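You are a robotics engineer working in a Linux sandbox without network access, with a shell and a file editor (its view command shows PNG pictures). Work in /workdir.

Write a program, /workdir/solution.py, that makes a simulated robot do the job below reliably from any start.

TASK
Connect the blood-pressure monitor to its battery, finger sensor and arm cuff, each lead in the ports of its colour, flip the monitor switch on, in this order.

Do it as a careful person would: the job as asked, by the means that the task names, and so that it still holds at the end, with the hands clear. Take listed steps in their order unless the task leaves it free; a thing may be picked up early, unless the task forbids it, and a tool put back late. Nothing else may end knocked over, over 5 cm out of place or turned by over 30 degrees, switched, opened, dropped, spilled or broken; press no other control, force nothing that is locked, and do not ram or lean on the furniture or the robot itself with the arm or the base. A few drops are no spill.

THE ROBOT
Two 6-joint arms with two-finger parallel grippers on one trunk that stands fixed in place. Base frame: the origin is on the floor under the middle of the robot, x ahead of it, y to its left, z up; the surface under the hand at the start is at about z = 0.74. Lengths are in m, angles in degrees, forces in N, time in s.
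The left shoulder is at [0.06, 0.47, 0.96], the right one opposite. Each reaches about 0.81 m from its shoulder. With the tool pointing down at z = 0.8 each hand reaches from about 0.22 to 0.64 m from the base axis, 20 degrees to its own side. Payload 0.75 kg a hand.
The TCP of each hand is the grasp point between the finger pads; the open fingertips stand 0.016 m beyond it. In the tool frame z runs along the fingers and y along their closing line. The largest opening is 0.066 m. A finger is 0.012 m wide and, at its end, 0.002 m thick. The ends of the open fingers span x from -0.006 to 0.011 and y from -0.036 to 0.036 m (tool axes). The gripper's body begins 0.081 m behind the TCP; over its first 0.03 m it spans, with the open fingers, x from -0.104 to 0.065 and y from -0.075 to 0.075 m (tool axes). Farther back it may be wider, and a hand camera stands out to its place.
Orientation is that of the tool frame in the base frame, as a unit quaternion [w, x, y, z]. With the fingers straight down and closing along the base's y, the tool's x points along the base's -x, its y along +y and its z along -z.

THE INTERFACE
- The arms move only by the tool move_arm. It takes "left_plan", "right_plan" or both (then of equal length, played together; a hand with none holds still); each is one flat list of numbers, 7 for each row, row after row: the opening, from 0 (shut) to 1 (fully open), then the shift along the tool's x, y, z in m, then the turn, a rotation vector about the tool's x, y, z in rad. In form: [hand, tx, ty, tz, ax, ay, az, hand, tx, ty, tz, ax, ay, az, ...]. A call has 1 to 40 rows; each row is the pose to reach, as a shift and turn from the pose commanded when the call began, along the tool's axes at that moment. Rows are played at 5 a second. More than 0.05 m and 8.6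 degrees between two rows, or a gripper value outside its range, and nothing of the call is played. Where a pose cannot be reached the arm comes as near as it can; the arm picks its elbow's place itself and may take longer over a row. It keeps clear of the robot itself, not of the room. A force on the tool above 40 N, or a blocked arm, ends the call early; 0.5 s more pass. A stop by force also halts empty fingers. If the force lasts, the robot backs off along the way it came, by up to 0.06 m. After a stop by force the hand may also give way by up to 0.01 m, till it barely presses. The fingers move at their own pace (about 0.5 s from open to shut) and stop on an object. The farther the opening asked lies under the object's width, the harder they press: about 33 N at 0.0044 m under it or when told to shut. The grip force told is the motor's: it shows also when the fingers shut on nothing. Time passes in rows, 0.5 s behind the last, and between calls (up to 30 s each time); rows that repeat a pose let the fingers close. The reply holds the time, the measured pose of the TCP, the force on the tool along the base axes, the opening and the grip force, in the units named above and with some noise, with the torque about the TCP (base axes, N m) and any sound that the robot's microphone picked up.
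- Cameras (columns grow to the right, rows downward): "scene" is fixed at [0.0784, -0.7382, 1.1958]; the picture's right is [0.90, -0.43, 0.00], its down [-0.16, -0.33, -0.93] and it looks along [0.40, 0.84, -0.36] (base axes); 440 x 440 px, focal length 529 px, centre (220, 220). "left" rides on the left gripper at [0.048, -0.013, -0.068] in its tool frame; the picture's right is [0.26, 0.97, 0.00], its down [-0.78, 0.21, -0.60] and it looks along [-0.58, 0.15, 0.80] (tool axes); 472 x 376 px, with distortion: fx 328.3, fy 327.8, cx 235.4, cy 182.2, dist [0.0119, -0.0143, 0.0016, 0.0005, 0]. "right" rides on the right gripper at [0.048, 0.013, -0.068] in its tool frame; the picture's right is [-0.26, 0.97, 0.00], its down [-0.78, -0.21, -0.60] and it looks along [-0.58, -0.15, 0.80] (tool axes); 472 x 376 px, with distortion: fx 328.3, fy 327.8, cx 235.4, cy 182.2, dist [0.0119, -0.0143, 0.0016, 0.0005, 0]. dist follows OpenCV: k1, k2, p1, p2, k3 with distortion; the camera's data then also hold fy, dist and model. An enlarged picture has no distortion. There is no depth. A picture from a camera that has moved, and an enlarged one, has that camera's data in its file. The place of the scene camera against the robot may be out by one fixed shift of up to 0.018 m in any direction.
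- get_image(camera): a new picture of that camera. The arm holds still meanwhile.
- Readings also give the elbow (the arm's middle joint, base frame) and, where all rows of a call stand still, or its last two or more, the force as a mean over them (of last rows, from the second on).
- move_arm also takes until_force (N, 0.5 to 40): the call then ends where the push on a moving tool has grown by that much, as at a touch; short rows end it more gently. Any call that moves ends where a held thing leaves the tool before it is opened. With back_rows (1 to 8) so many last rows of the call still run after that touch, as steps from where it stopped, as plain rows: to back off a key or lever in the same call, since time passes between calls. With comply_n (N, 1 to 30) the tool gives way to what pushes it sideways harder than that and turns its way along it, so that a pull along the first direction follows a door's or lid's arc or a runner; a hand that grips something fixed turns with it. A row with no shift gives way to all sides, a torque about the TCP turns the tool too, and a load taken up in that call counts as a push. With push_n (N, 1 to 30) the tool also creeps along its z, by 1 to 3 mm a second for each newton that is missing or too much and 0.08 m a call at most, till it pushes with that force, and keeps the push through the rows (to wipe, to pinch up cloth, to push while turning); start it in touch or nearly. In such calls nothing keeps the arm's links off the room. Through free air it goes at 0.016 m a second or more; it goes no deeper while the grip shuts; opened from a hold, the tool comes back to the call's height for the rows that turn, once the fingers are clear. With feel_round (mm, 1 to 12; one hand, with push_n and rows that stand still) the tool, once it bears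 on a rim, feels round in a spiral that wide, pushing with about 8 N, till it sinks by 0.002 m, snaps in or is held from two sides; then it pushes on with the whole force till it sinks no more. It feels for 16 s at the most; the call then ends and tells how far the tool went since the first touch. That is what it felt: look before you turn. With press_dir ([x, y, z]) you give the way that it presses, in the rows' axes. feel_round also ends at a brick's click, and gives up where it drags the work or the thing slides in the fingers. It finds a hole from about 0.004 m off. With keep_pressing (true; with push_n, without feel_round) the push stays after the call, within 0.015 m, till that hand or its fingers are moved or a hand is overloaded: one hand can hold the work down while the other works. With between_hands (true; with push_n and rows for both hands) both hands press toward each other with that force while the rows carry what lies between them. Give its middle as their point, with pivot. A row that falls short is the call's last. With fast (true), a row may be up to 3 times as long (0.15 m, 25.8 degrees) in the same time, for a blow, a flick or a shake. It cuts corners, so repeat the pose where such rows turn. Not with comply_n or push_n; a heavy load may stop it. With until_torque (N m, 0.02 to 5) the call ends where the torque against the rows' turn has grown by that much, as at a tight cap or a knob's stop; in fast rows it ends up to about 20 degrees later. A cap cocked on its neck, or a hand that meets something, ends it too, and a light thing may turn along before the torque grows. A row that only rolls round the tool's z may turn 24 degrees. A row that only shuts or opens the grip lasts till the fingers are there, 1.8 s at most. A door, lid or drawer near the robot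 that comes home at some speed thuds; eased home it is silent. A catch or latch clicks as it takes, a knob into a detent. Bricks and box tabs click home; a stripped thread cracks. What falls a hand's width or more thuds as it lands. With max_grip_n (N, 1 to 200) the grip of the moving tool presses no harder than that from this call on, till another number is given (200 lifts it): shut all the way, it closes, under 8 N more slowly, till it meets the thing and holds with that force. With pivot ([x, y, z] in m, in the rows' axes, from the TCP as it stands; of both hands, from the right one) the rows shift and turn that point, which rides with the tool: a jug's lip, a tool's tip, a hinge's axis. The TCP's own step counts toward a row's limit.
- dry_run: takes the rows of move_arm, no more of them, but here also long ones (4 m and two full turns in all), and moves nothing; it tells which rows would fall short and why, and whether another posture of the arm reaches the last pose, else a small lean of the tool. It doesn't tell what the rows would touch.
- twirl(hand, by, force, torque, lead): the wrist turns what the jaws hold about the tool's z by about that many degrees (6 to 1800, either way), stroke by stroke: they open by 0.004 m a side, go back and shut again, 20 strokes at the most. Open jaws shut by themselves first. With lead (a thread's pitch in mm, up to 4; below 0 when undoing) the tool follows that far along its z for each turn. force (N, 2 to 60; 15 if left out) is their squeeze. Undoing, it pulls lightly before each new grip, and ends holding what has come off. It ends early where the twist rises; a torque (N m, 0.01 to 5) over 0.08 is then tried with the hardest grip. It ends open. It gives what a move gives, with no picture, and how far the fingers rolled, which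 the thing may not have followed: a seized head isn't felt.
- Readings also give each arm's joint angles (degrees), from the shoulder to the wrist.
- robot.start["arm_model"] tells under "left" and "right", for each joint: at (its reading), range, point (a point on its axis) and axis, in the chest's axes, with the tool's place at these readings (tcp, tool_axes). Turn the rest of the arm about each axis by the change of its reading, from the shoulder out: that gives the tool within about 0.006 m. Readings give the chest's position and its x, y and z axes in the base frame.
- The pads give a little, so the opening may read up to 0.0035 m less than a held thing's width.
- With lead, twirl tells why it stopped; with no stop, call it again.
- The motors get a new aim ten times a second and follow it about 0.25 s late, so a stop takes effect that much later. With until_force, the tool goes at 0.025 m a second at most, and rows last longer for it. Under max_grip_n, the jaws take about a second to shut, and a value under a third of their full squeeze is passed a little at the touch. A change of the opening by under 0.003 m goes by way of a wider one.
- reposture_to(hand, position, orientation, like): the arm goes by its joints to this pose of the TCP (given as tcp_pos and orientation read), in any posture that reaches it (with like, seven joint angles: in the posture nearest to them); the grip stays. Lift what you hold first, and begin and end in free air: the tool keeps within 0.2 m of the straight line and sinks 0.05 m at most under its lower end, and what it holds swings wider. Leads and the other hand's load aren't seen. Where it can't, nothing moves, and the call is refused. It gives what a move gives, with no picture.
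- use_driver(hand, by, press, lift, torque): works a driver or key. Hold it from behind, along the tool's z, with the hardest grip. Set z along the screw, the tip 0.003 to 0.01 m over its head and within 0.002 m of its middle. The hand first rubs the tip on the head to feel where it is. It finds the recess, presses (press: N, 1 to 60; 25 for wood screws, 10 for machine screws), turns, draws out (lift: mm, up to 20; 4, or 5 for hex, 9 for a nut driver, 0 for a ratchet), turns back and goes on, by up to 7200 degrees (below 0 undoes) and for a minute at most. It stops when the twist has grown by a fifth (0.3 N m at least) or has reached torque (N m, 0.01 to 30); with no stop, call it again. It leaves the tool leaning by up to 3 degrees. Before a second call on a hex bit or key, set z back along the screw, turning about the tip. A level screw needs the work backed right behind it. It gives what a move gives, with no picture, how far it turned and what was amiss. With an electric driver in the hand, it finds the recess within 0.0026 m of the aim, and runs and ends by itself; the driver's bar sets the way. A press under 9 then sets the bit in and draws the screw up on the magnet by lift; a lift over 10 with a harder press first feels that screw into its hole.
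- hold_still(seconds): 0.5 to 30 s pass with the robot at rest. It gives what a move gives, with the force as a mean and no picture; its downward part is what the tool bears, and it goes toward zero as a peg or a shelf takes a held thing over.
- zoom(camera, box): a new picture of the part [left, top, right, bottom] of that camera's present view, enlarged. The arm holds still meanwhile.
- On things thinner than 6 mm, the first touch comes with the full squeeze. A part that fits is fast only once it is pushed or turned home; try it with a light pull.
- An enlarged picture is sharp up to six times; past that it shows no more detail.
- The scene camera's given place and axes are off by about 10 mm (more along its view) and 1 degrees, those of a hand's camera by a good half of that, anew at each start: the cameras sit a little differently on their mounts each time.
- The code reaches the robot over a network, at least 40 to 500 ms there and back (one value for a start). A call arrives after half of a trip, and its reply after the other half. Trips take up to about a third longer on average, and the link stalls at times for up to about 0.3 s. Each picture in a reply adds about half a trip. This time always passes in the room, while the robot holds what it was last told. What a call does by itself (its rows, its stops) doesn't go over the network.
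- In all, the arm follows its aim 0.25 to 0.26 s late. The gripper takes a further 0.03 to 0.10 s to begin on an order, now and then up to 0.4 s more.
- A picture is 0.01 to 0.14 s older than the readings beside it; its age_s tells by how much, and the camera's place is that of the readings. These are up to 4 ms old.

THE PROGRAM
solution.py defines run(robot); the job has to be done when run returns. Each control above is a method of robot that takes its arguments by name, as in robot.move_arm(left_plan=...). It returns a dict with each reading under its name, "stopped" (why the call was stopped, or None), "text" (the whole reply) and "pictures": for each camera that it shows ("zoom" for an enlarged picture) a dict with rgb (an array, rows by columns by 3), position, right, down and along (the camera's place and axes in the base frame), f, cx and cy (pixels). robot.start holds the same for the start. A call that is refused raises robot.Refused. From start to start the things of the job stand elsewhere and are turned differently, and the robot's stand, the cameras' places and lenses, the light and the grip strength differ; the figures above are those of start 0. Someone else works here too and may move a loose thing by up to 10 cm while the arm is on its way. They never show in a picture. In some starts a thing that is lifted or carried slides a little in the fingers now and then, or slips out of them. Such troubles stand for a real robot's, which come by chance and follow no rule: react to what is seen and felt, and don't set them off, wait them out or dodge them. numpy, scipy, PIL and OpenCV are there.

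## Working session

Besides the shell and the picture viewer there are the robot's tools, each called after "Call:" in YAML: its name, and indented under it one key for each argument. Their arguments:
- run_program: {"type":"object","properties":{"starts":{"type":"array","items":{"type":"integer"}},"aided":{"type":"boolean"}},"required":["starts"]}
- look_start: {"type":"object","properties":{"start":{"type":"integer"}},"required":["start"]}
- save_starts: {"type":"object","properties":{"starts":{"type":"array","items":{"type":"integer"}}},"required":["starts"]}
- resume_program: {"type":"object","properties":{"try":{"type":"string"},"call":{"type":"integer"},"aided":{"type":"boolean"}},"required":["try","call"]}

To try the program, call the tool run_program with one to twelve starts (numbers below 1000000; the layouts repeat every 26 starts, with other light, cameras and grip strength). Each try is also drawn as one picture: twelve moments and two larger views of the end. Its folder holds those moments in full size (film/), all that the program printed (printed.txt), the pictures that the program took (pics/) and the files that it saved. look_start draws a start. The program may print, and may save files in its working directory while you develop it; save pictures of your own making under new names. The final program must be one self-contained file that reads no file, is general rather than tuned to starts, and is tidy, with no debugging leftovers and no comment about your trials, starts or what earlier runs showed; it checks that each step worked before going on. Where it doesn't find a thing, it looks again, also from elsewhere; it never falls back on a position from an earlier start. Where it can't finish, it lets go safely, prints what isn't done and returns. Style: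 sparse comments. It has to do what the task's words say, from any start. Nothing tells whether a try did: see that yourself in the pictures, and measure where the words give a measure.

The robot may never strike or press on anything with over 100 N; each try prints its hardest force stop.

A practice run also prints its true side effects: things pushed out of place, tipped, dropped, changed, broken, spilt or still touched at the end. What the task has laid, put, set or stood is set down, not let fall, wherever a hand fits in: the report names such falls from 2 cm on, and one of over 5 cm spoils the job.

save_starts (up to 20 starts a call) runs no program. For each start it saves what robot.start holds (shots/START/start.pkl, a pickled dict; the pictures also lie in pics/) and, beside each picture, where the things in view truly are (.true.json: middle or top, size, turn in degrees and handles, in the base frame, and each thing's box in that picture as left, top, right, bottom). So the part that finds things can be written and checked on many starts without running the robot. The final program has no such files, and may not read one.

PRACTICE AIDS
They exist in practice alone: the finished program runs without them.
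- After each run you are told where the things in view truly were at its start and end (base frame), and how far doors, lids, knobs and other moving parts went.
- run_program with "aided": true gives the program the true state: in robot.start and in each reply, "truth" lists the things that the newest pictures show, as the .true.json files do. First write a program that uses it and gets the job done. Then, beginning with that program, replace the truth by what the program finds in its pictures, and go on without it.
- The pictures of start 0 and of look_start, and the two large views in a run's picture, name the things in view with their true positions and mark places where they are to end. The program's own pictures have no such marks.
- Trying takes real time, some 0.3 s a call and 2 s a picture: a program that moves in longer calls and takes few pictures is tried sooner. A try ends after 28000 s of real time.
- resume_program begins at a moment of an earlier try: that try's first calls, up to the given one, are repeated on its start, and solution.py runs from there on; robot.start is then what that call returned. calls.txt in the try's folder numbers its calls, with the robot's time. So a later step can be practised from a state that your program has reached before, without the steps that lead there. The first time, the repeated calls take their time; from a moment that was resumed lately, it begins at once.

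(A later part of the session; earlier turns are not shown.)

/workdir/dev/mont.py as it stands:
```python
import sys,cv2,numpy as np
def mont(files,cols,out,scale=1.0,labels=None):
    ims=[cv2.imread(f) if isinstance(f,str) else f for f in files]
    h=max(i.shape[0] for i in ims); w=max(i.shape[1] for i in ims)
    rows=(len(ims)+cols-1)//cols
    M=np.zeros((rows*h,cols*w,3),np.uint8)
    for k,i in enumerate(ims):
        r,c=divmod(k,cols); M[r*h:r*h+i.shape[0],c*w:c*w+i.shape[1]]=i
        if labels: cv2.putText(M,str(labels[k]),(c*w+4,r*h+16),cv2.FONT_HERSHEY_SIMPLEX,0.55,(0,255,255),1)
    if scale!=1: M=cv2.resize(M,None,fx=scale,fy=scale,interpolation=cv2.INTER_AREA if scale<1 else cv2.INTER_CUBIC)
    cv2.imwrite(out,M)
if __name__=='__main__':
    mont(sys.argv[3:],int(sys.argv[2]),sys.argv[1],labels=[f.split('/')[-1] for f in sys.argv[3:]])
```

View /workdir/dev/m0.png

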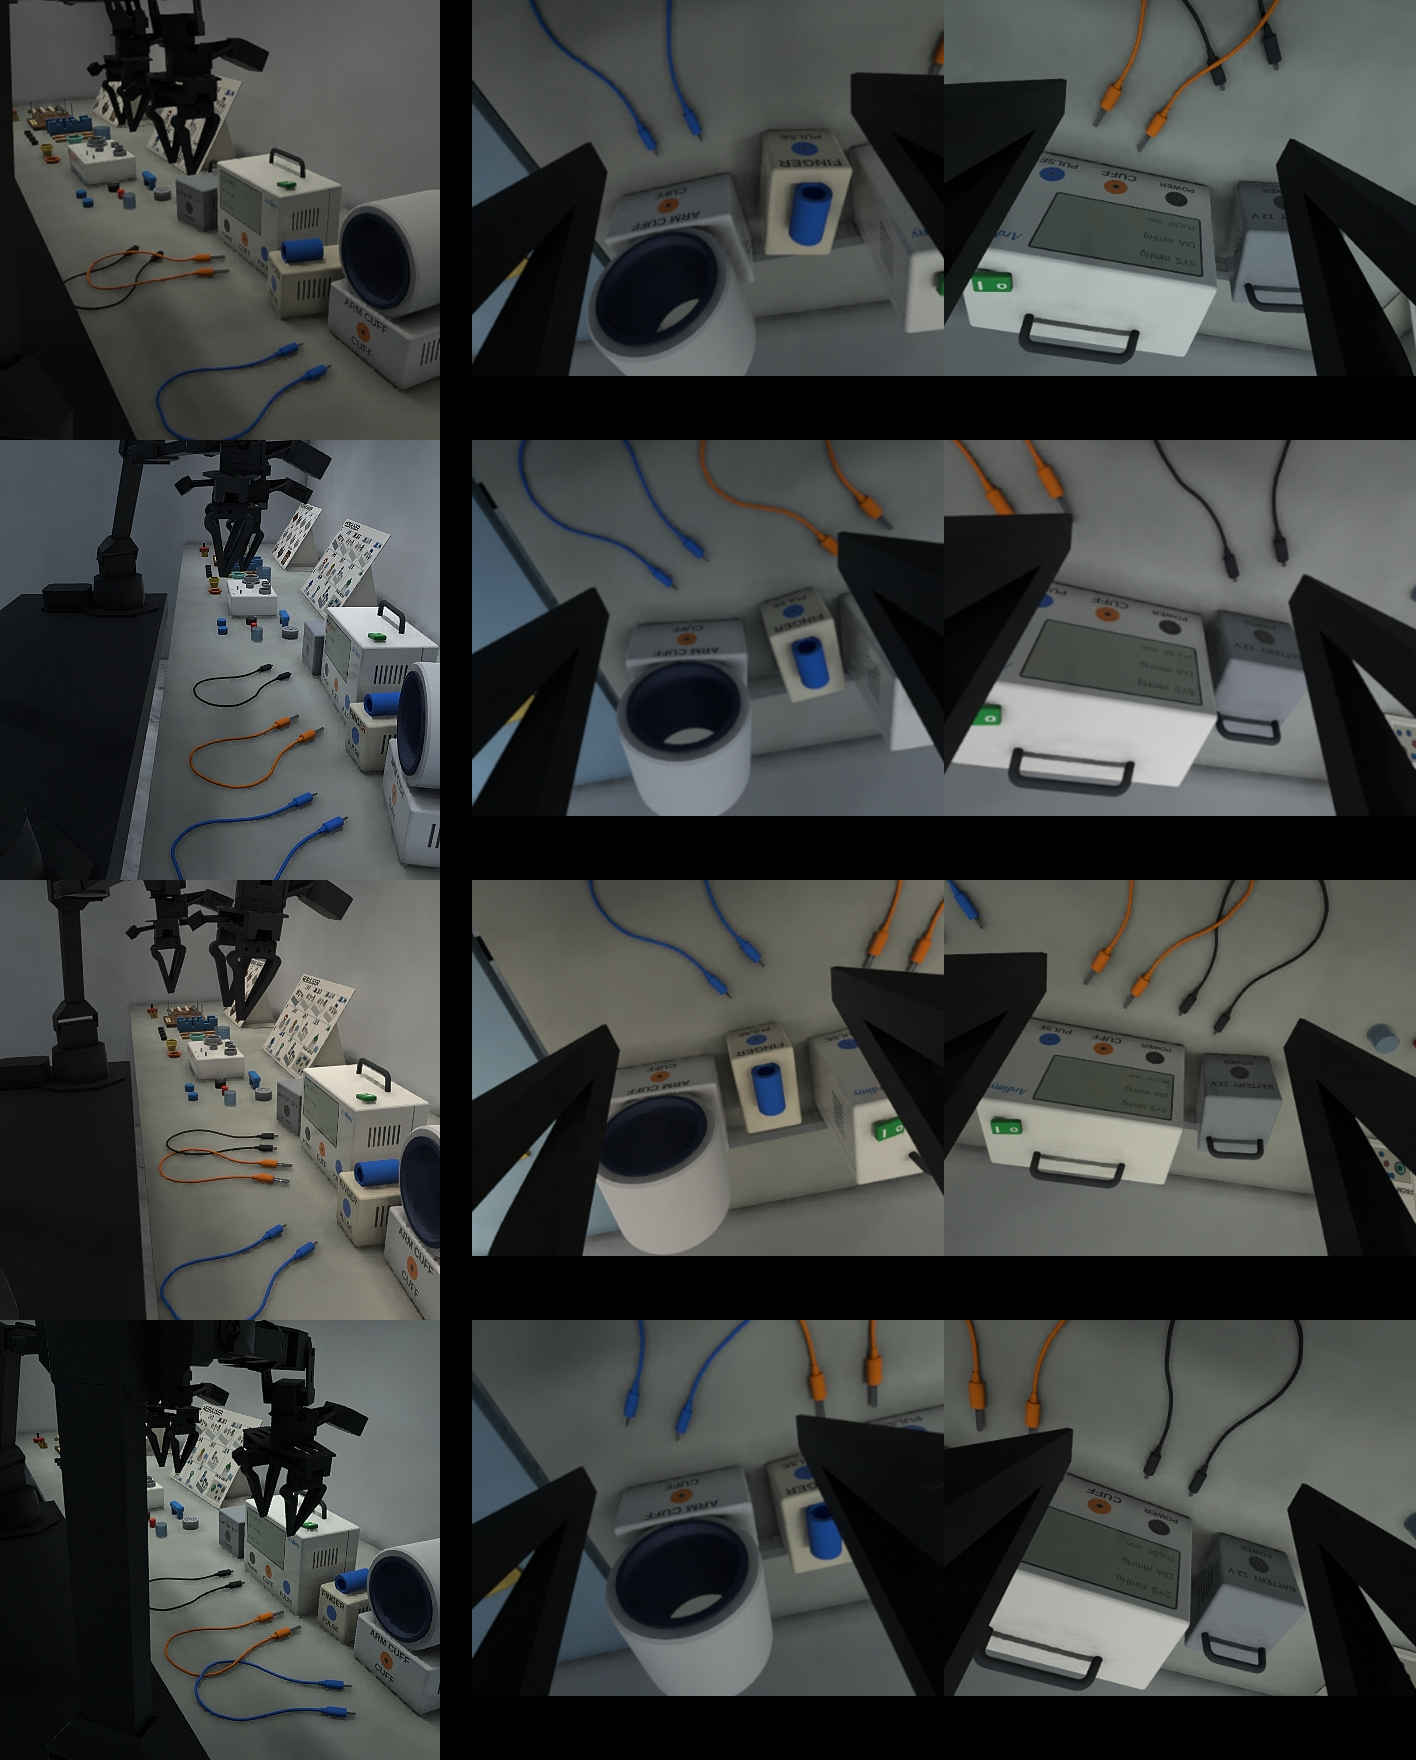

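```bash
cd /workdir; cat > dev/summ.py <<'E'
import json,glob,pickle,numpy as np
for i in range(26):
    th={}
    for c in ['scene','left','right']:
        for t in json.load(open(f'shots/{i}/pics/000_{c}.true.json'))['things']:
            k=(t['name'],tuple(t['centre']))
            if k not in th: th[k]=t
    o=''
    for k,t in sorted(th.items()):
        if 'lead' in t['name'] or 'switch' in t['name']: continue
        n={'arm cuff':'C','battery pack':'B','blood-pressure monitor':'M','finger sensor':'F','black plug':'k','blue plug':'b','orange plug':'o'}.get(t['name'],'?')
        if n=='?': continue
        o+=f" {n}{t['centre'][0]*1000:.0f},{t['centre'][1]*1000:.0f},{t['yaw']+90:.0f}"
        if n in 'kbo' and t['centre'][2]>0.7485: o+='^'
    print(i,o)
    print('    ',[ (t['now'],t['shut_open']) for t in th.values() if 'switch' in t['name']],sorted(set(t['name'] for t in th.values())-{'arm cuff','battery pack','blood-pressure monitor','finger sensor','black plug','blue plug','orange plug','monitor switch','black lead','blue lead','orange lead'}), set(tuple(t['size']) for t in th.values() if 'plug' in t['name'])=={(0.015, 0.015, 0.068),(0.014, 0.014, 0.048),(0.013, 0.013, 0.052)})
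E
python3 dev/summ.py; cd dev;  python3 -c "
from mont import *
mont([f'../shots/{i}/pics/000_{c}.png' for i in range(4,26) for c in ['left']],5,f'mA.png',0.7,labels=list(range(4,26)))
"
```

```text
0  C593,-279,-1 B571,289,11 k348,201,36 k384,152,36 M600,70,0 b448,-220,5 b453,-280,5 F555,-122,-15 o449,42,-20 o470,99,-20
     [(-10.0, [-10.0, 10.0])] [] True
1  C584,-283,-12 B585,264,1 k420,248,36 k455,199,36 M600,70,0 b411,-227,29 b441,-279,29 F579,-116,5 o425,-5,37 o461,-53,37
     [(-10.0, [-10.0, 10.0])] [] True
2  C568,-283,-5 k440,169,-19 k460,226,-13 M585,65,1 b376,-115,31 b407,-167,31 F546,-134,-1 o414,40,-26 o438,95,-24
     [(-10.0, [-10.0, 10.0])] [] True
3  C587,-279,-4 B600,280,0 k464,110,-4 k468,170,-4 M585,63,-3 b414,-297,-35 b449,-248,-36 F600,-125,0 o462,-93,5 o462,-33,2
     [(-10.0, [-10.0, 10.0])] [] True
4  C590,-278,-2 B572,292,13 k404,257,13 k417,200,12 M577,68,-1 b373,-216,-26 b399,-162,-26 F594,-114,1 o395,34,-21 o416,90,-20
     [(-10.0, [-10.0, 10.0])] ['float dome'] True
5  C584,-280,2 B577,277,4 k417,211,12 k429,154,9 M600,70,0 b408,-225,-22 b431,-169,-22 F554,-131,-5 o425,-31,-29 o454,22,-29
     [(-10.0, [-10.0, 10.0])] ['float dome'] True
6  C593,-275,-4 k398,188,23 k421,132,19 M585,81,3 b412,-155,32 b444,-206,32 F577,-112,-3 o418,-19,-2 o419,40,4
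     [(-10.0, [-10.0, 10.0])] [] True
7  C579,-277,-11 B600,280,0 k432,169,-28 k460,222,-28 M600,70,0 b405,-215,-14 b419,-157,-14 F600,-125,0 o439,-81,-27 o467,-28,-27
     [(-10.0, [-10.0, 10.0])] ['float dome'] True
8  C575,-278,5 k439,277,4 k443,217,4 M600,70,0 b434,-196,-14 b448,-138,-14 F600,-125,0 o391,85,29 o419,32,24
     [(-10.0, [-10.0, 10.0])] [] True
9  C575,-280,-7 k409,190,12 k429,133,16 M583,67,4 b435,-207,19 b455,-263,19 F527,-122,4 o386,1,-31 o419,52,-32
     [(-10.0, [-10.0, 10.0])] [] True
10  C576,-279,-12 B572,261,-6 k402,255,18 k421,198,18 M590,63,1 b413,-290,-12 b425,-231,-12 F577,-119,2 o442,-32,-17 o460,25,-17
     [(-10.0, [-10.0, 10.0])] ['float dome'] True
11  C586,-271,-4 B563,284,-9 k457,108,-9 k467,167,-9 M593,78,0 b427,-259,-9 b437,-200,-9 F567,-112,6 o417,47,19 o436,-10,19
     [(-10.0, [-10.0, 10.0])] ['float dome'] True
12  C577,-287,-7 B585,277,5 k423,165,2 k425,105,2 M600,70,0 b426,-135,17 b444,-192,17 F573,-119,-6 o430,59,19 o449,2,19
     [(-10.0, [-10.0, 10.0])] ['float dome'] True
13  C580,-272,-9 B583,293,4 k474,254,9 k484,195,8 M600,70,0 b428,-186,30 b458,-237,30 F597,-114,-5 o428,13,-38 o462,48,-35
     [(-10.0, [-10.0, 10.0])] ['float dome'] True
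14  C567,-270,-7 k449,217,25 k474,163,25 M589,83,3 b413,-235,12 b426,-293,12 F590,-101,-2 o413,50,34 o446,1,34
     [(-10.0, [-10.0, 10.0])] [] True
15  C586,-297,-7 B600,280,0 k396,235,18 k415,178,18 M600,70,0 b405,-250,-39 b443,-203,-39 F585,-124,-3 o394,30,23 o419,-23,22
     [(-10.0, [-10.0, 10.0])] ['float dome'] True
16  C586,-270,-7 B573,271,-1 k374,251,26 k400,198,26 M600,70,0 b414,-222,-1 b415,-162,-1 F567,-116,-10 o437,-92,-5 o442,-32,-5
     [(-10.0, [-10.0, 10.0])] [] True
17  C581,-287,-13 k388,225,5 k393,166,5 M588,65,-4 b440,-183,14 b454,-241,14 F586,-126,-3 o458,-25,-4 o462,35,-4
     [(-10.0, [-10.0, 10.0])] [] True
18  C581,-284,-4 B565,291,6 k386,195,-21 k408,251,-21 M600,70,0 b369,-154,34 b402,-203,34 F585,-128,0 o409,-7,-30 o439,45,-30
     [(-10.0, [-10.0, 10.0])] [] True
19  C566,-282,-8 B581,296,5 k408,154,-19 k428,210,-19 M578,76,2 b372,-155,29 b401,-208,29 F572,-114,9 o402,8,-20 o422,64,-20
     [(-10.0, [-10.0, 10.0])] ['float dome'] True
20  C600,-280,0 k393,207,15 k409,149,15 M584,55,-5 b410,-281,-1 b411,-222,-1 F583,-139,3 o405,21,33 o437,-30,33
     [(-10.0, [-10.0, 10.0])] [] True
21  C583,-289,1 B600,280,0 k426,150,-6 k432,210,-6 M588,72,3 b361,-114,32 b393,-165,32 F570,-116,-2 o414,99,-23 o427,29,-20
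     [(-10.0, [-10.0, 10.0])] [] True
22  C597,-281,0 B574,264,3 k383,180,18 k401,121,17 M600,70,0 b411,-169,16 b428,-227,16 F528,-108,-1 o391,23,3 o414,-38,8
     [(-10.0, [-10.0, 10.0])] ['float dome'] True
23  C583,-277,1 k395,145,-4 k399,205,-4 M576,73,-2 b379,-159,28 b407,-212,28 F589,-117,-5 o440,-105,-9 o449,-46,-9
     [(-10.0, [-10.0, 10.0])] [] True
24  C600,-280,0 B584,294,10 k451,230,5 k457,170,5 M600,70,0 b411,-120,10 b421,-179,10 F599,-131,2 o475,-10,2 o477,-69,2
     [(-10.0, [-10.0, 10.0])] [] True
25  C570,-274,6 k476,194,2 k478,134,-1 M600,70,0 b432,-187,2 b435,-247,2 F600,-125,0 o426,-12,-20 o447,44,-19
     [(-10.0, [-10.0, 10.0])] [] True
```

View /workdir/dev/mA.png

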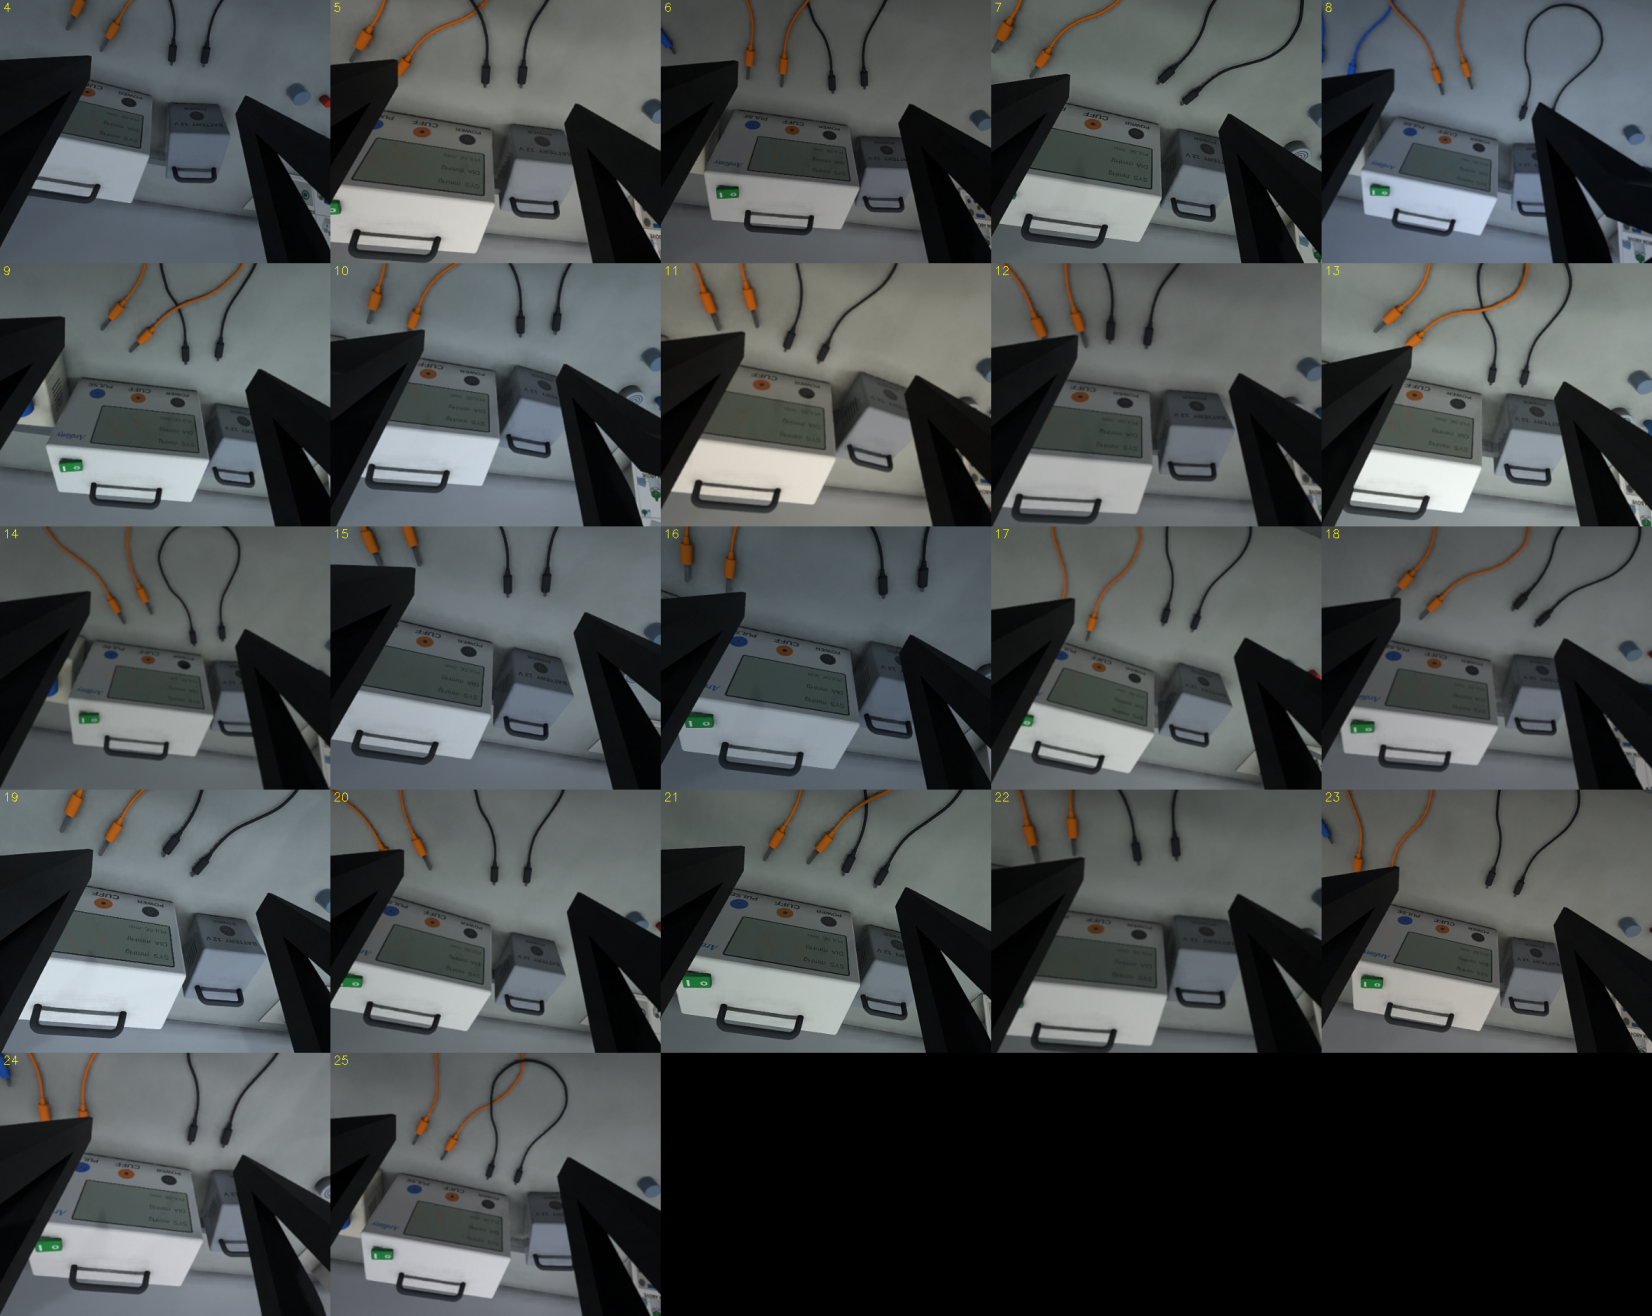

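```bash
cd /workdir; cat > dev/base.py <<'E'
import numpy as np, cv2, pickle
from scipy.spatial.transform import Rotation as Rot

def quat2R(q): return Rot.from_quat([q[1],q[2],q[3],q[0]]).as_matrix()
def toolR(yaw,tilt,roll=0):
    R0=np.diag([-1.,1,-1])
    return Rot.from_euler('z',yaw,degrees=True).as_matrix()@Rot.from_euler('x',roll,degrees=True).as_matrix()@Rot.from_euler('y',-tilt,degrees=True).as_matrix()@R0
class Arm:
    def __init__(s,robot,side):
        s.robot,s.side=robot,side; s.read(robot.start); s.cp,s.cR=s.p.copy(),s.R.copy(); s.open=1.0
    def read(s,r):
        s.p=np.array(r[s.side+'_tcp_pos']); s.R=quat2R(r[s.side+'_orientation']); s.last=r
        s.F=np.array(r[s.side+'_wrist_force'])
    def rows(s,p,R,step=0.03,ang=7,hold=0):
        d=s.cR.T@(np.array(p)-s.cp); rv=Rot.from_matrix(s.cR.T@R).as_rotvec()
        n=int(max(1,np.ceil(np.linalg.norm(d)/step),np.ceil(np.degrees(np.linalg.norm(rv))/ang)))
        rows=[[s.open,*(d*k/n),*(rv*k/n)] for k in range(1,n+1)]
        rows+=[rows[-1]]*hold
        return [float(v) for r in rows for v in r]
    def go(s,p,R=None,step=0.03,ang=7,hold=0,**kw):
        R=s.cR if R is None else R
        r=s.robot.move_arm(**{s.side+'_plan':s.rows(p,R,step,ang,hold)},**kw)
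        s.cp,s.cR=np.array(p,float),R; s.read(r)
        e=s.p-s.cp; a=np.degrees(Rot.from_matrix(s.R@s.cR.T).as_rotvec())
        print(s.side,'go',np.round(s.cp,4),'err',np.round(e*1000,1),np.round(a,1),'F',s.F,'gap',r[s.side+'_finger_gap'],'stop',r['stopped'],list(r.get('pictures',{})))
        return r
E
cat dev/base.py > solution.py; cat >> solution.py <<'E'
def run(robot):
    L,Rr=Arm(robot,'left'),Arm(robot,'right')
    print([m for m in dir(robot) if not m.startswith('_')])
    r=robot.zoom(camera='scene',box=[80,0,280,200]); print(r['text'], {k:v for k,v in r['pictures']['zoom'].items() if k!='rgb'}, r['pictures']['zoom']['rgb'].shape)
    r=robot.zoom(camera='left',box=[130,60,250,160]); print(r['text'], {k:v for k,v in r['pictures']['zoom'].items() if k!='rgb'}, r['pictures']['zoom']['rgb'].shape)
    robot.zoom(camera='left',box=[240,10,360,110])
    robot.zoom(camera='right',box=[140,80,260,180])
    robot.zoom(camera='left',box=[10,250,90,320])
    r=Rr.go([0.33,-0.25,0.95],toolR(0,30)); print(r['text'])
    r=L.go([0.42,0.07,0.85],toolR(0,45)); 
    robot.get_image(camera='left')
    robot.get_image(camera='scene')
    r=L.go([0.46,0.07,0.79],toolR(0,45)); 
    robot.get_image(camera='left')
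    robot.get_image(camera='scene')
    robot.zoom(camera='scene',box=[80,130,280,330])
    L.open=0.2
    r=L.go([0.46,0.07,0.79],toolR(0,45),hold=3); 
    robot.get_image(camera='left')
    r=L.go([0.36,0.07,0.82],toolR(0,45)); 
    r=Rr.go([0.40,-0.14,0.85],toolR(70,30)); 
    robot.get_image(camera='right')
    r=Rr.go([0.36,-0.2,0.80],toolR(80,45)); 
    robot.get_image(camera='right')
E
```

```text
(no output)
```

Call:
run_program:
  starts: [0]
  aided: true

```text
start 0: the program ran to its end; ended at 19 s after 20 calls; force stops 0; side effects: none; picture: runs/003_start0/film.png
truly, at the start (base frame, m): orange lead middle [0.326, 0.118, 0.748]; orange plug middle [0.47, 0.099, 0.747], turned -110.0 degrees; orange plug middle [0.449, 0.042, 0.747], turned -110.0 degrees; black lead middle [0.262, 0.1, 0.743]; black plug middle [0.348, 0.201, 0.747], turned -54.0 degrees; black plug middle [0.384, 0.152, 0.747], turned -54.0 degrees; blue lead middle [0.319, -0.26, 0.743]; blue plug middle [0.448, -0.22, 0.746], turned -85.0 degrees; blue plug middle [0.453, -0.28, 0.746], turned -85.0 degrees; monitor switch middle [0.57, -0.014, 0.915], turned to -10.0 degrees (shut -10.0, open 10.0); finger sensor middle [0.555, -0.122, 0.798], turned -105.0 degrees; blood-pressure monitor middle [0.6, 0.07, 0.843], turned -90.0 degrees; arm cuff middle [0.593, -0.279, 0.854], turned -91.0 degrees; battery pack middle [0.571, 0.289, 0.808], turned -79.0 degrees
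truly, at the end (base frame, m): orange lead middle [0.326, 0.118, 0.748]; orange plug middle [0.47, 0.099, 0.747], turned -110.0 degrees; orange plug middle [0.449, 0.042, 0.747], turned -110.0 degrees; black lead middle [0.262, 0.1, 0.743]; black plug middle [0.348, 0.201, 0.747], turned -54.0 degrees; black plug middle [0.384, 0.152, 0.747], turned -54.0 degrees; blue lead middle [0.319, -0.26, 0.743]; blue plug middle [0.448, -0.22, 0.746], turned -85.0 degrees; blue plug middle [0.453, -0.28, 0.746], turned -85.0 degrees; monitor switch middle [0.57, -0.014, 0.915], turned to -10.0 degrees (shut -10.0, open 10.0); finger sensor middle [0.555, -0.122, 0.798], turned -105.0 degrees; blood-pressure monitor middle [0.6, 0.07, 0.843], turned -90.0 degrees; arm cuff middle [0.593, -0.279, 0.854], turned -91.0 degrees; battery pack middle [0.571, 0.289, 0.808], turned -79.0 degrees; float dome middle [0.425, 0.46, 0.757], turned 90.0 degrees; filter cover middle [0.52, 0.48, 0.752], turned 90.0 degrees
truly, parts that move: monitor switch turns from -10 (shut) to 10 (open) degrees: -10 at the start, -10 to -10 on the way, -10 at the end
['Refused', 'start']
2.20 times; it has an f, cx and cy of its own {'position': array([ 0.0784, -0.7382,  1.1958]), 'right': array([ 0.901 , -0.4339,  0.    ]), 'down': array([-0.1565, -0.325 , -0.9327]), 'along': array([ 0.4047,  0.8403, -0.3607]), 'f': 1163.5, 'cx': 308.0, 'cy': 484.0, 'age_s': 0.046} (440, 440, 3)
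3.75 times; it has an f, cx and cy of its own {'position': array([0.2903, 0.0951, 1.0994]), 'right': array([-0.2542,  0.9671,  0.011 ]), 'down': array([0.78  , 0.1982, 0.5936]), 'along': array([ 0.5718,  0.1595, -0.8047]), 'f': 1232.1, 'cx': 406.3, 'cy': 459.5, 'age_s': 0.026} (376, 472, 3)
right go [ 0.33 -0.25  0.95] err [ 1.1  2.1 -0.1] [-0.   0.7 -0.4] F [9.2 9.8 1. ] gap 0.0659 stop None []
time_s: 3.9
left_tcp_pos: [0.3372, 0.1084, 1.0312]
left_orientation: [-0.004, 0.001, 1.0, 0.005]
left_wrist_force: [-3.0, 2.3, -2.2]
left_torque: [-0.24, -0.1, 0.03]
left_finger_gap: 0.0659
left_grip_force: 0.1
left_joint angles: [52.5, 19.9, 0.0, 68.3, 0.0, 92.5, 52.4]
left_elbow: [0.1545, 0.3457, 1.2192]
right_tcp_pos: [0.3311, -0.2479, 0.9499]
right_orientation: [0.253, 0.003, 0.968, -0.001]
right_wrist_force: [9.2, 9.8, 1.0]
right_torque: [-0.07, 0.12, -0.12]
right_finger_gap: 0.0659
right_grip_force: 0.0
right_joint angles: [52.1, -7.9, 0.0, 126.0, -31.6, 47.8, 71.1]
right_elbow: [0.0699, -0.4567, 1.2656]
right joints allow a turn about the tool's z of: [100.0, -240.0]
chest position: [-0.0001, -0.0001, 0.96]
chest axes: [[1.0, 0.0, 0.0], [0.0, 1.0, 0.0], [0.0, 0.0, 1.0]]
left go [0.42 0.07 0.85] err [ 2.8 -0.8  8.4] [-1.1 -0.   0.5] F [ 1.9 -2.7  4.7] gap 0.0659 stop None []
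left go [0.46 0.07 0.79] err [-0.3 -0.4  5.5] [-0.  -0.   0.4] F [-9.  11.8  5.8] gap 0.0659 stop None []
left go [0.46 0.07 0.79] err [ 0.6 -1.4  5.5] [-0.2 -0.2  0.3] F [-7.5 10.   6.5] gap 0.0128 stop None []
left go [0.36 0.07 0.82] err [  2.2   2.3 -12.9] [ 1.1  0.2 -0. ] F [  6.4 -12.7 -10. ] gap 0.0128 stop None []
right go [ 0.4  -0.14  0.85] err [-2.5 -0.6  2.8] [ 0.1 -0.5 -0. ] F [-12.   -7.    2.8] gap 0.0659 stop None []
right go [ 0.36 -0.2   0.8 ] err [3.6 3.5 7.9] [ 0.6 -0.8  0. ] F [3.3 2.9 4.6] gap 0.0659 stop None []
```

```bash
cd /workdir; ls runs/003_start0 runs/003_start0/pics; cat runs/003_start0/calls.txt | cut -c1-150 | head -8; cd runs/003_start0/pics; python3 /workdir/dev/mont.py /workdir/dev/m.png 4 $(ls *.png | grep -v ^000)
```

```text
runs/003_start0:
calls.txt
film
film.png
pics
printed.txt
solution.py

runs/003_start0/pics:
000_left.json
000_left.png
000_right.json
000_right.png
000_scene.json
000_scene.png
001_zoom.json
001_zoom.png
002_zoom.json
002_zoom.png
003_zoom.json
003_zoom.png
004_zoom.json
004_zoom.png
005_zoom.json
005_zoom.png
009_left.json
009_left.png
010_scene.json
010_scene.png
012_left.json
012_left.png
013_scene.json
013_scene.png
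014_zoom.json
014_zoom.png
016_left.json
016_left.png
020_right.json
020_right.png
022_right.json
022_right.png
1 0.2 s zoom
2 0.6 s zoom
3 1.0 s zoom
4 1.5 s zoom
5 1.9 s zoom
6 3.9 s move_arm
7 6.0 s move_arm
8 6.4 s get_image
```

View /workdir/dev/m.png

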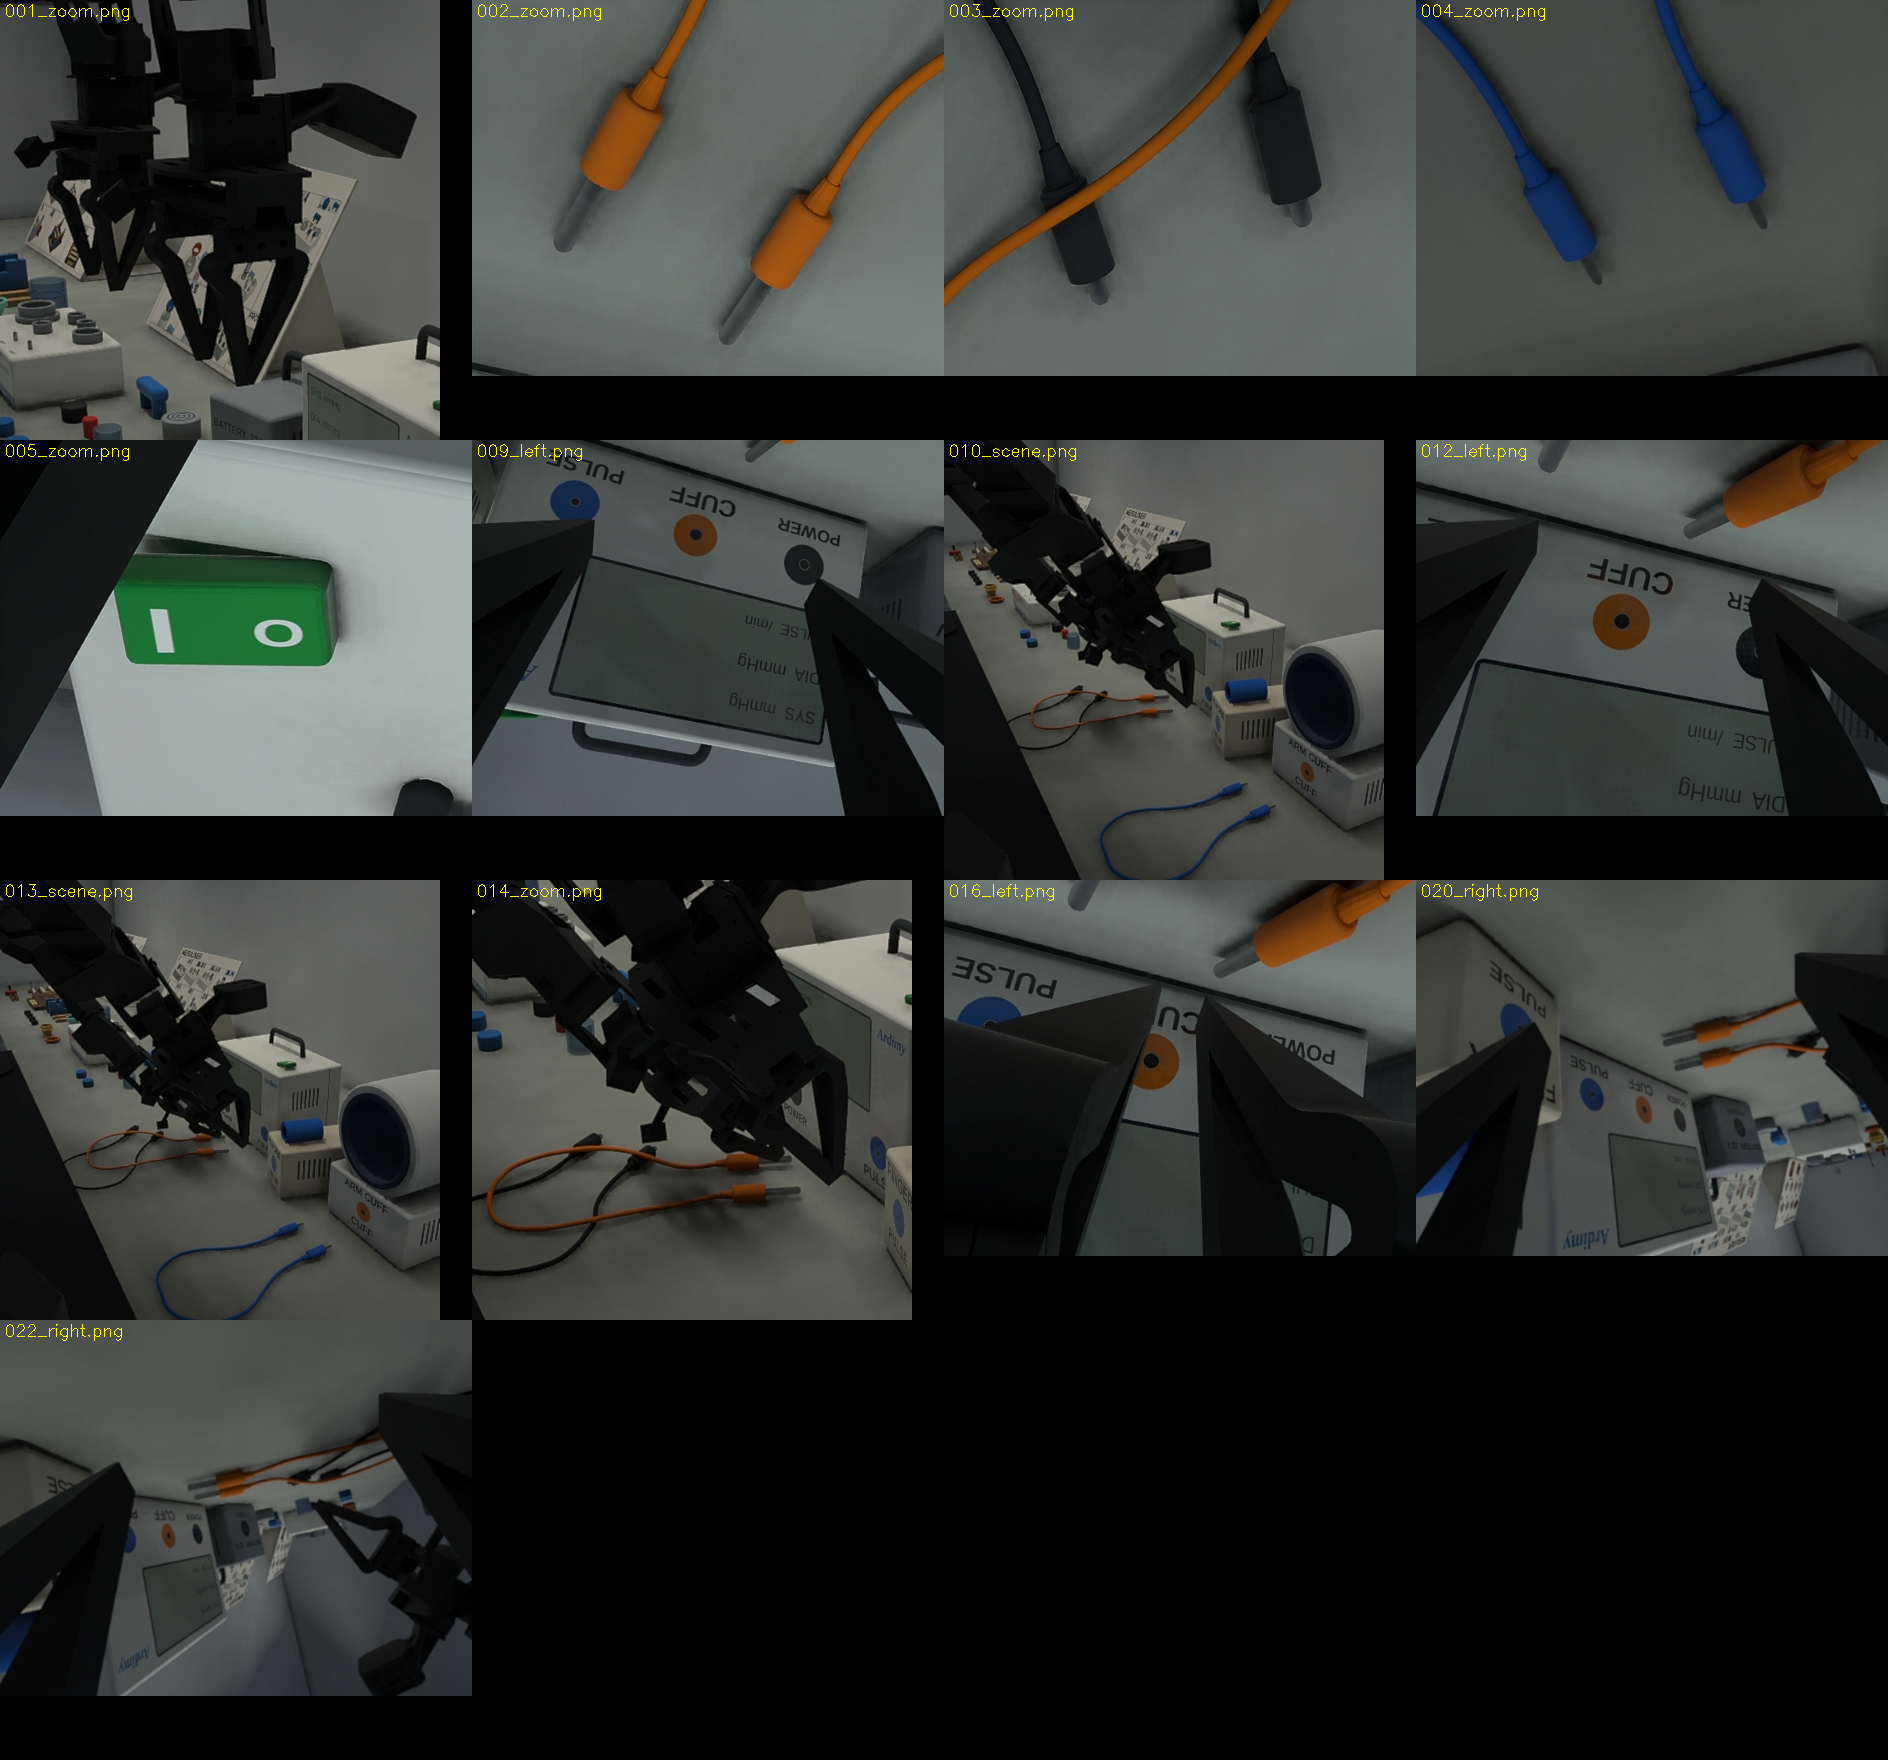

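```bash
cd /workdir; cat >> dev/base.py <<'E'

class Pic:
    def __init__(s,d):
        s.rgb=np.asarray(d['rgb']); s.p=np.array(d['position'],float)
        M=np.array([d['right'],d['down'],d['along']],float).T
        u,_,v=np.linalg.svd(M); s.R=u@v
        s.K=np.array([[d['f'],0,d['cx']],[0,d.get('fy',d['f']),d['cy']],[0,0,1.]])
        s.dist=np.array(d.get('dist',[0]*5),float)
    def px(s,P):
        return s.cpx((np.asarray(P,float).reshape(-1,3)-s.p)@s.R)
    def cpx(s,C):
        return cv2.projectPoints(np.asarray(C,float).reshape(-1,3),np.zeros(3),np.zeros(3),s.K,s.dist)[0].reshape(-1,2)
    def crays(s,uv):
        n=cv2.undistortPoints(np.asarray(uv,float).reshape(-1,1,2),s.K,s.dist).reshape(-1,2)
        return np.c_[n,np.ones(len(n))]
def shot(robot,cam): return Pic(robot.get_image(camera=cam)['pictures'][cam])
def zoom(robot,cam,u,v,w):
    h=w*376/472
    u=min(max(u,w/2),472-w/2); v=min(max(v,h/2),376-h/2)
    return Pic(robot.zoom(camera=cam,box=[float(u-w/2),float(v-h/2),float(u+w/2),float(v+h/2)])['pictures']['zoom'])
def blob(pic,col,near):
    hsv=cv2.cvtColor(pic.rgb,cv2.COLOR_RGB2HSV).astype(int)
    if col=='orange': m=(hsv[...,0]<22)&(hsv[...,1]>140)&(hsv[...,2]>40)
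    elif col=='blue': m=(abs(hsv[...,0]-110)<12)&(hsv[...,1]>130)&(hsv[...,2]>40)
    else:
        g=hsv[...,2].astype(np.uint8); bg=cv2.medianBlur(g,81); m=g<0.7*bg
    m=cv2.morphologyEx(m.astype(np.uint8),cv2.MORPH_OPEN,np.ones((5,5)))
    n,l,st,c=cv2.connectedComponentsWithStats(m)
    k=[i for i in range(1,n) if 300<st[i,4]<6000]
    if not k: return near
    return c[min(k,key=lambda i:np.linalg.norm(c[i]-near))]
E
cat dev/base.py > solution.py; cat >> solution.py <<'E'
def run(robot):
    L,Rr=Arm(robot,'left'),Arm(robot,'right')
    T={t['name']:t for t in robot.start['truth']}
    def port(n,off,h):
        t=T[n]; a=np.radians(t['yaw']+90); f=np.array([np.cos(a),np.sin(a),0]); l=np.array([-f[1],f[0],0])
        p=np.array(t['centre'])-0.065*f+off*l; p[2]=0.74+h
        return p,f,t['yaw']+90
    M='blood-pressure monitor'
    Rr.go([0.3,-0.3,1.0],toolR(0,10))
    for A,lst in ((L,[('battery pack',0,.05,'black'),(M,.072,.04,'black'),(M,0,.04,'orange')]),(Rr,[(M,0,.04,'orange'),(M,-.072,.04,'blue'),('finger sensor',0,.045,'blue'),('arm cuff',0,.04,'orange')])):
        for n,off,h,col in lst:
            p,f,yaw=port(n,off,h)
            for back,up in ((0.16,0.075),(0.08,0.02),(0.06,0.05)):
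                A.go(p-back*f+[0,0,up],toolR(yaw,45),hold=2)
                pic=shot(robot,A.side)
                u,v=blob(pic,col,pic.px(p)[0])
                print(n,col,'pred',pic.px(p)[0],'seen',u,v)
                zoom(robot,A.side,u,v,110)
        A.go([0.3,0.3 if A is L else -0.3,1.0],toolR(0,10))
E
```

```text
(no output)
```

Call:
run_program:
  starts: [7]
  aided: true

```text
start 7: the program ran to its end; ended at 54 s after 66 calls; force stops 0; side effects: none; picture: runs/004_start7/film.png
truly, at the start (base frame, m): orange lead middle [0.329, 0.009, 0.743]; orange plug middle [0.467, -0.028, 0.747], turned -117.0 degrees; orange plug middle [0.439, -0.081, 0.747], turned -117.0 degrees; black lead middle [0.332, 0.256, 0.743]; black plug middle [0.46, 0.222, 0.747], turned -118.0 degrees; black plug middle [0.432, 0.169, 0.747], turned -118.0 degrees; blue lead middle [0.285, -0.154, 0.743]; blue plug middle [0.419, -0.157, 0.746], turned -104.0 degrees; blue plug middle [0.405, -0.215, 0.746], turned -104.0 degrees; monitor switch middle [0.57, -0.014, 0.915], turned to -10.0 degrees (shut -10.0, open 10.0); blood-pressure monitor middle [0.6, 0.07, 0.843], turned -90.0 degrees; battery pack middle [0.6, 0.28, 0.808], turned -90.0 degrees; arm cuff middle [0.579, -0.277, 0.854], turned -101.0 degrees; finger sensor middle [0.6, -0.125, 0.798], turned -90.0 degrees; float dome middle [0.425, 0.46, 0.757], turned 90.0 degrees
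truly, at the end (base frame, m): orange lead middle [0.329, 0.009, 0.743]; black lead middle [0.332, 0.256, 0.743]; black plug middle [0.46, 0.222, 0.747], turned -118.0 degrees; black plug middle [0.432, 0.169, 0.747], turned -118.0 degrees; blue lead middle [0.285, -0.154, 0.743]; blue plug middle [0.419, -0.157, 0.746], turned -104.0 degrees; blue plug middle [0.405, -0.215, 0.746], turned -104.0 degrees; monitor switch middle [0.57, -0.014, 0.915], turned to -10.0 degrees (shut -10.0, open 10.0); float dome middle [0.425, 0.46, 0.757], turned 90.0 degrees; arm cuff middle [0.579, -0.277, 0.854], turned -101.0 degrees; control knob middle [0.335, 0.515, 0.749], turned 90.0 degrees; water float middle [0.425, 0.53, 0.752], turned -90.0 degrees; battery pack middle [0.6, 0.28, 0.808], turned -90.0 degrees; filter cover middle [0.52, 0.48, 0.752], turned 90.0 degrees; control knob middle [0.335, 0.59, 0.749], turned 90.0 degrees; finger sensor middle [0.6, -0.125, 0.798], turned -90.0 degrees
truly, parts that move: monitor switch turns from -10 (shut) to 10 (open) degrees: -10 at the start, -10 to -10 on the way, -10 at the end
1107 112.59500542888165
right go [0.455 0.07  0.8  ] err [-1.8  0.3  2.1] [ 0.  -0.  -0.1] F [-13.8 -26.5   6. ] gap 0.0659 stop None []
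blood-pressure monitor orange pred [255.31882653 157.72768074] seen 274.66396432914473 164.59302796919334
right go [0.475 0.07  0.83 ] err [-21.6   0.4 -27.8] [ 0.1 -0.   0. ] F [-13.2 -26.1   6.9] gap 0.0659 stop None []
blood-pressure monitor orange pred [254.9697191  157.47649503] seen 274.3389423076923 164.21434294871796
right go [ 0.375 -0.002  0.855] err [-18.6  -6.  -46.7] [-1.6  0.3 -0.1] F [ 6.8 19.6 -7.6] gap 0.0659 stop None []
blood-pressure monitor blue pred [278.29094249 173.2834508 ] seen 293.90683845391476 179.6759167492567
right go [ 0.455 -0.002  0.8  ] err [-22.1  -0.2 -28.7] [ 0.2 -0.1 -0.2] F [ -9.9 -16.    6.6] gap 0.0659 stop None []
blood-pressure monitor blue pred [271.14307432 217.47583679] seen 289.6589180050718 229.83389687235842
right go [ 0.475 -0.002  0.83 ] err [-24.5  -4.6 -49.7] [-1.3  0.8  0.3] F [-3.2 -5.6 -4.7] gap 0.0659 stop None []
blood-pressure monitor blue pred [272.7261325  200.09621446] seen 291.3157894736842 211.90196078431373
right go [ 0.375 -0.125  0.86 ] err [-19.7  -4.3 -39.3] [-1.   0.2 -0.2] F [ 5.7 13.1 -8. ] gap 0.0659 stop None []
finger sensor blue pred [274.3742515 164.7563547] seen 291.87692307692305 161.15692307692308
right go [ 0.455 -0.125  0.805] err [-22.6  -1.5 -26.4] [ 0.4 -0.2  0. ] F [-8.8 -9.2  7.5] gap 0.0659 stop None []
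finger sensor blue pred [272.82026852 212.52045795] seen 295.6225448334757 210.35653287788216
right go [ 0.475 -0.125  0.835] err [-25.6  -7.1 -46.7] [-1.5  1.   0. ] F [-1.2  1.  -9.2] gap 0.0659 stop None []
finger sensor blue pred [278.07156823 194.7340963 ] seen 302.40161914818725 190.65927490320308
right go [ 0.3581 -0.2341  0.855 ] err [-18.8  -3.3 -34.5] [-0.2  0.4  0.5] F [  7.5   9.3 -10.8] gap 0.0659 stop None []
arm cuff orange pred [273.15451594 158.98789721] seen 291.24943566591423 160.32279909706546
right go [ 0.4367 -0.2493  0.8   ] err [-20.5  -2.  -27. ] [ 0.5 -0.2  0.4] F [-8.4 -5.9  7. ] gap 0.0659 stop None []
arm cuff orange pred [279.06640623 213.02842724] seen 303.29383680555554 219.59592013888889
right go [ 0.4563 -0.2531  0.83  ] err [-24.8  -5.8 -41.3] [-0.7  1.1  0.2] F [-2.3 -1.3 -8.7] gap 0.0659 stop None []
arm cuff orange pred [281.59032663 181.79958276] seen 306.53413654618475 185.58342460752098
right go [ 0.3 -0.3  1. ] err [-20.4  -3.  -38.4] [-0.1  0.4  0.2] F [ 0.5  2.7 -9.4] gap 0.0659 stop None []
```

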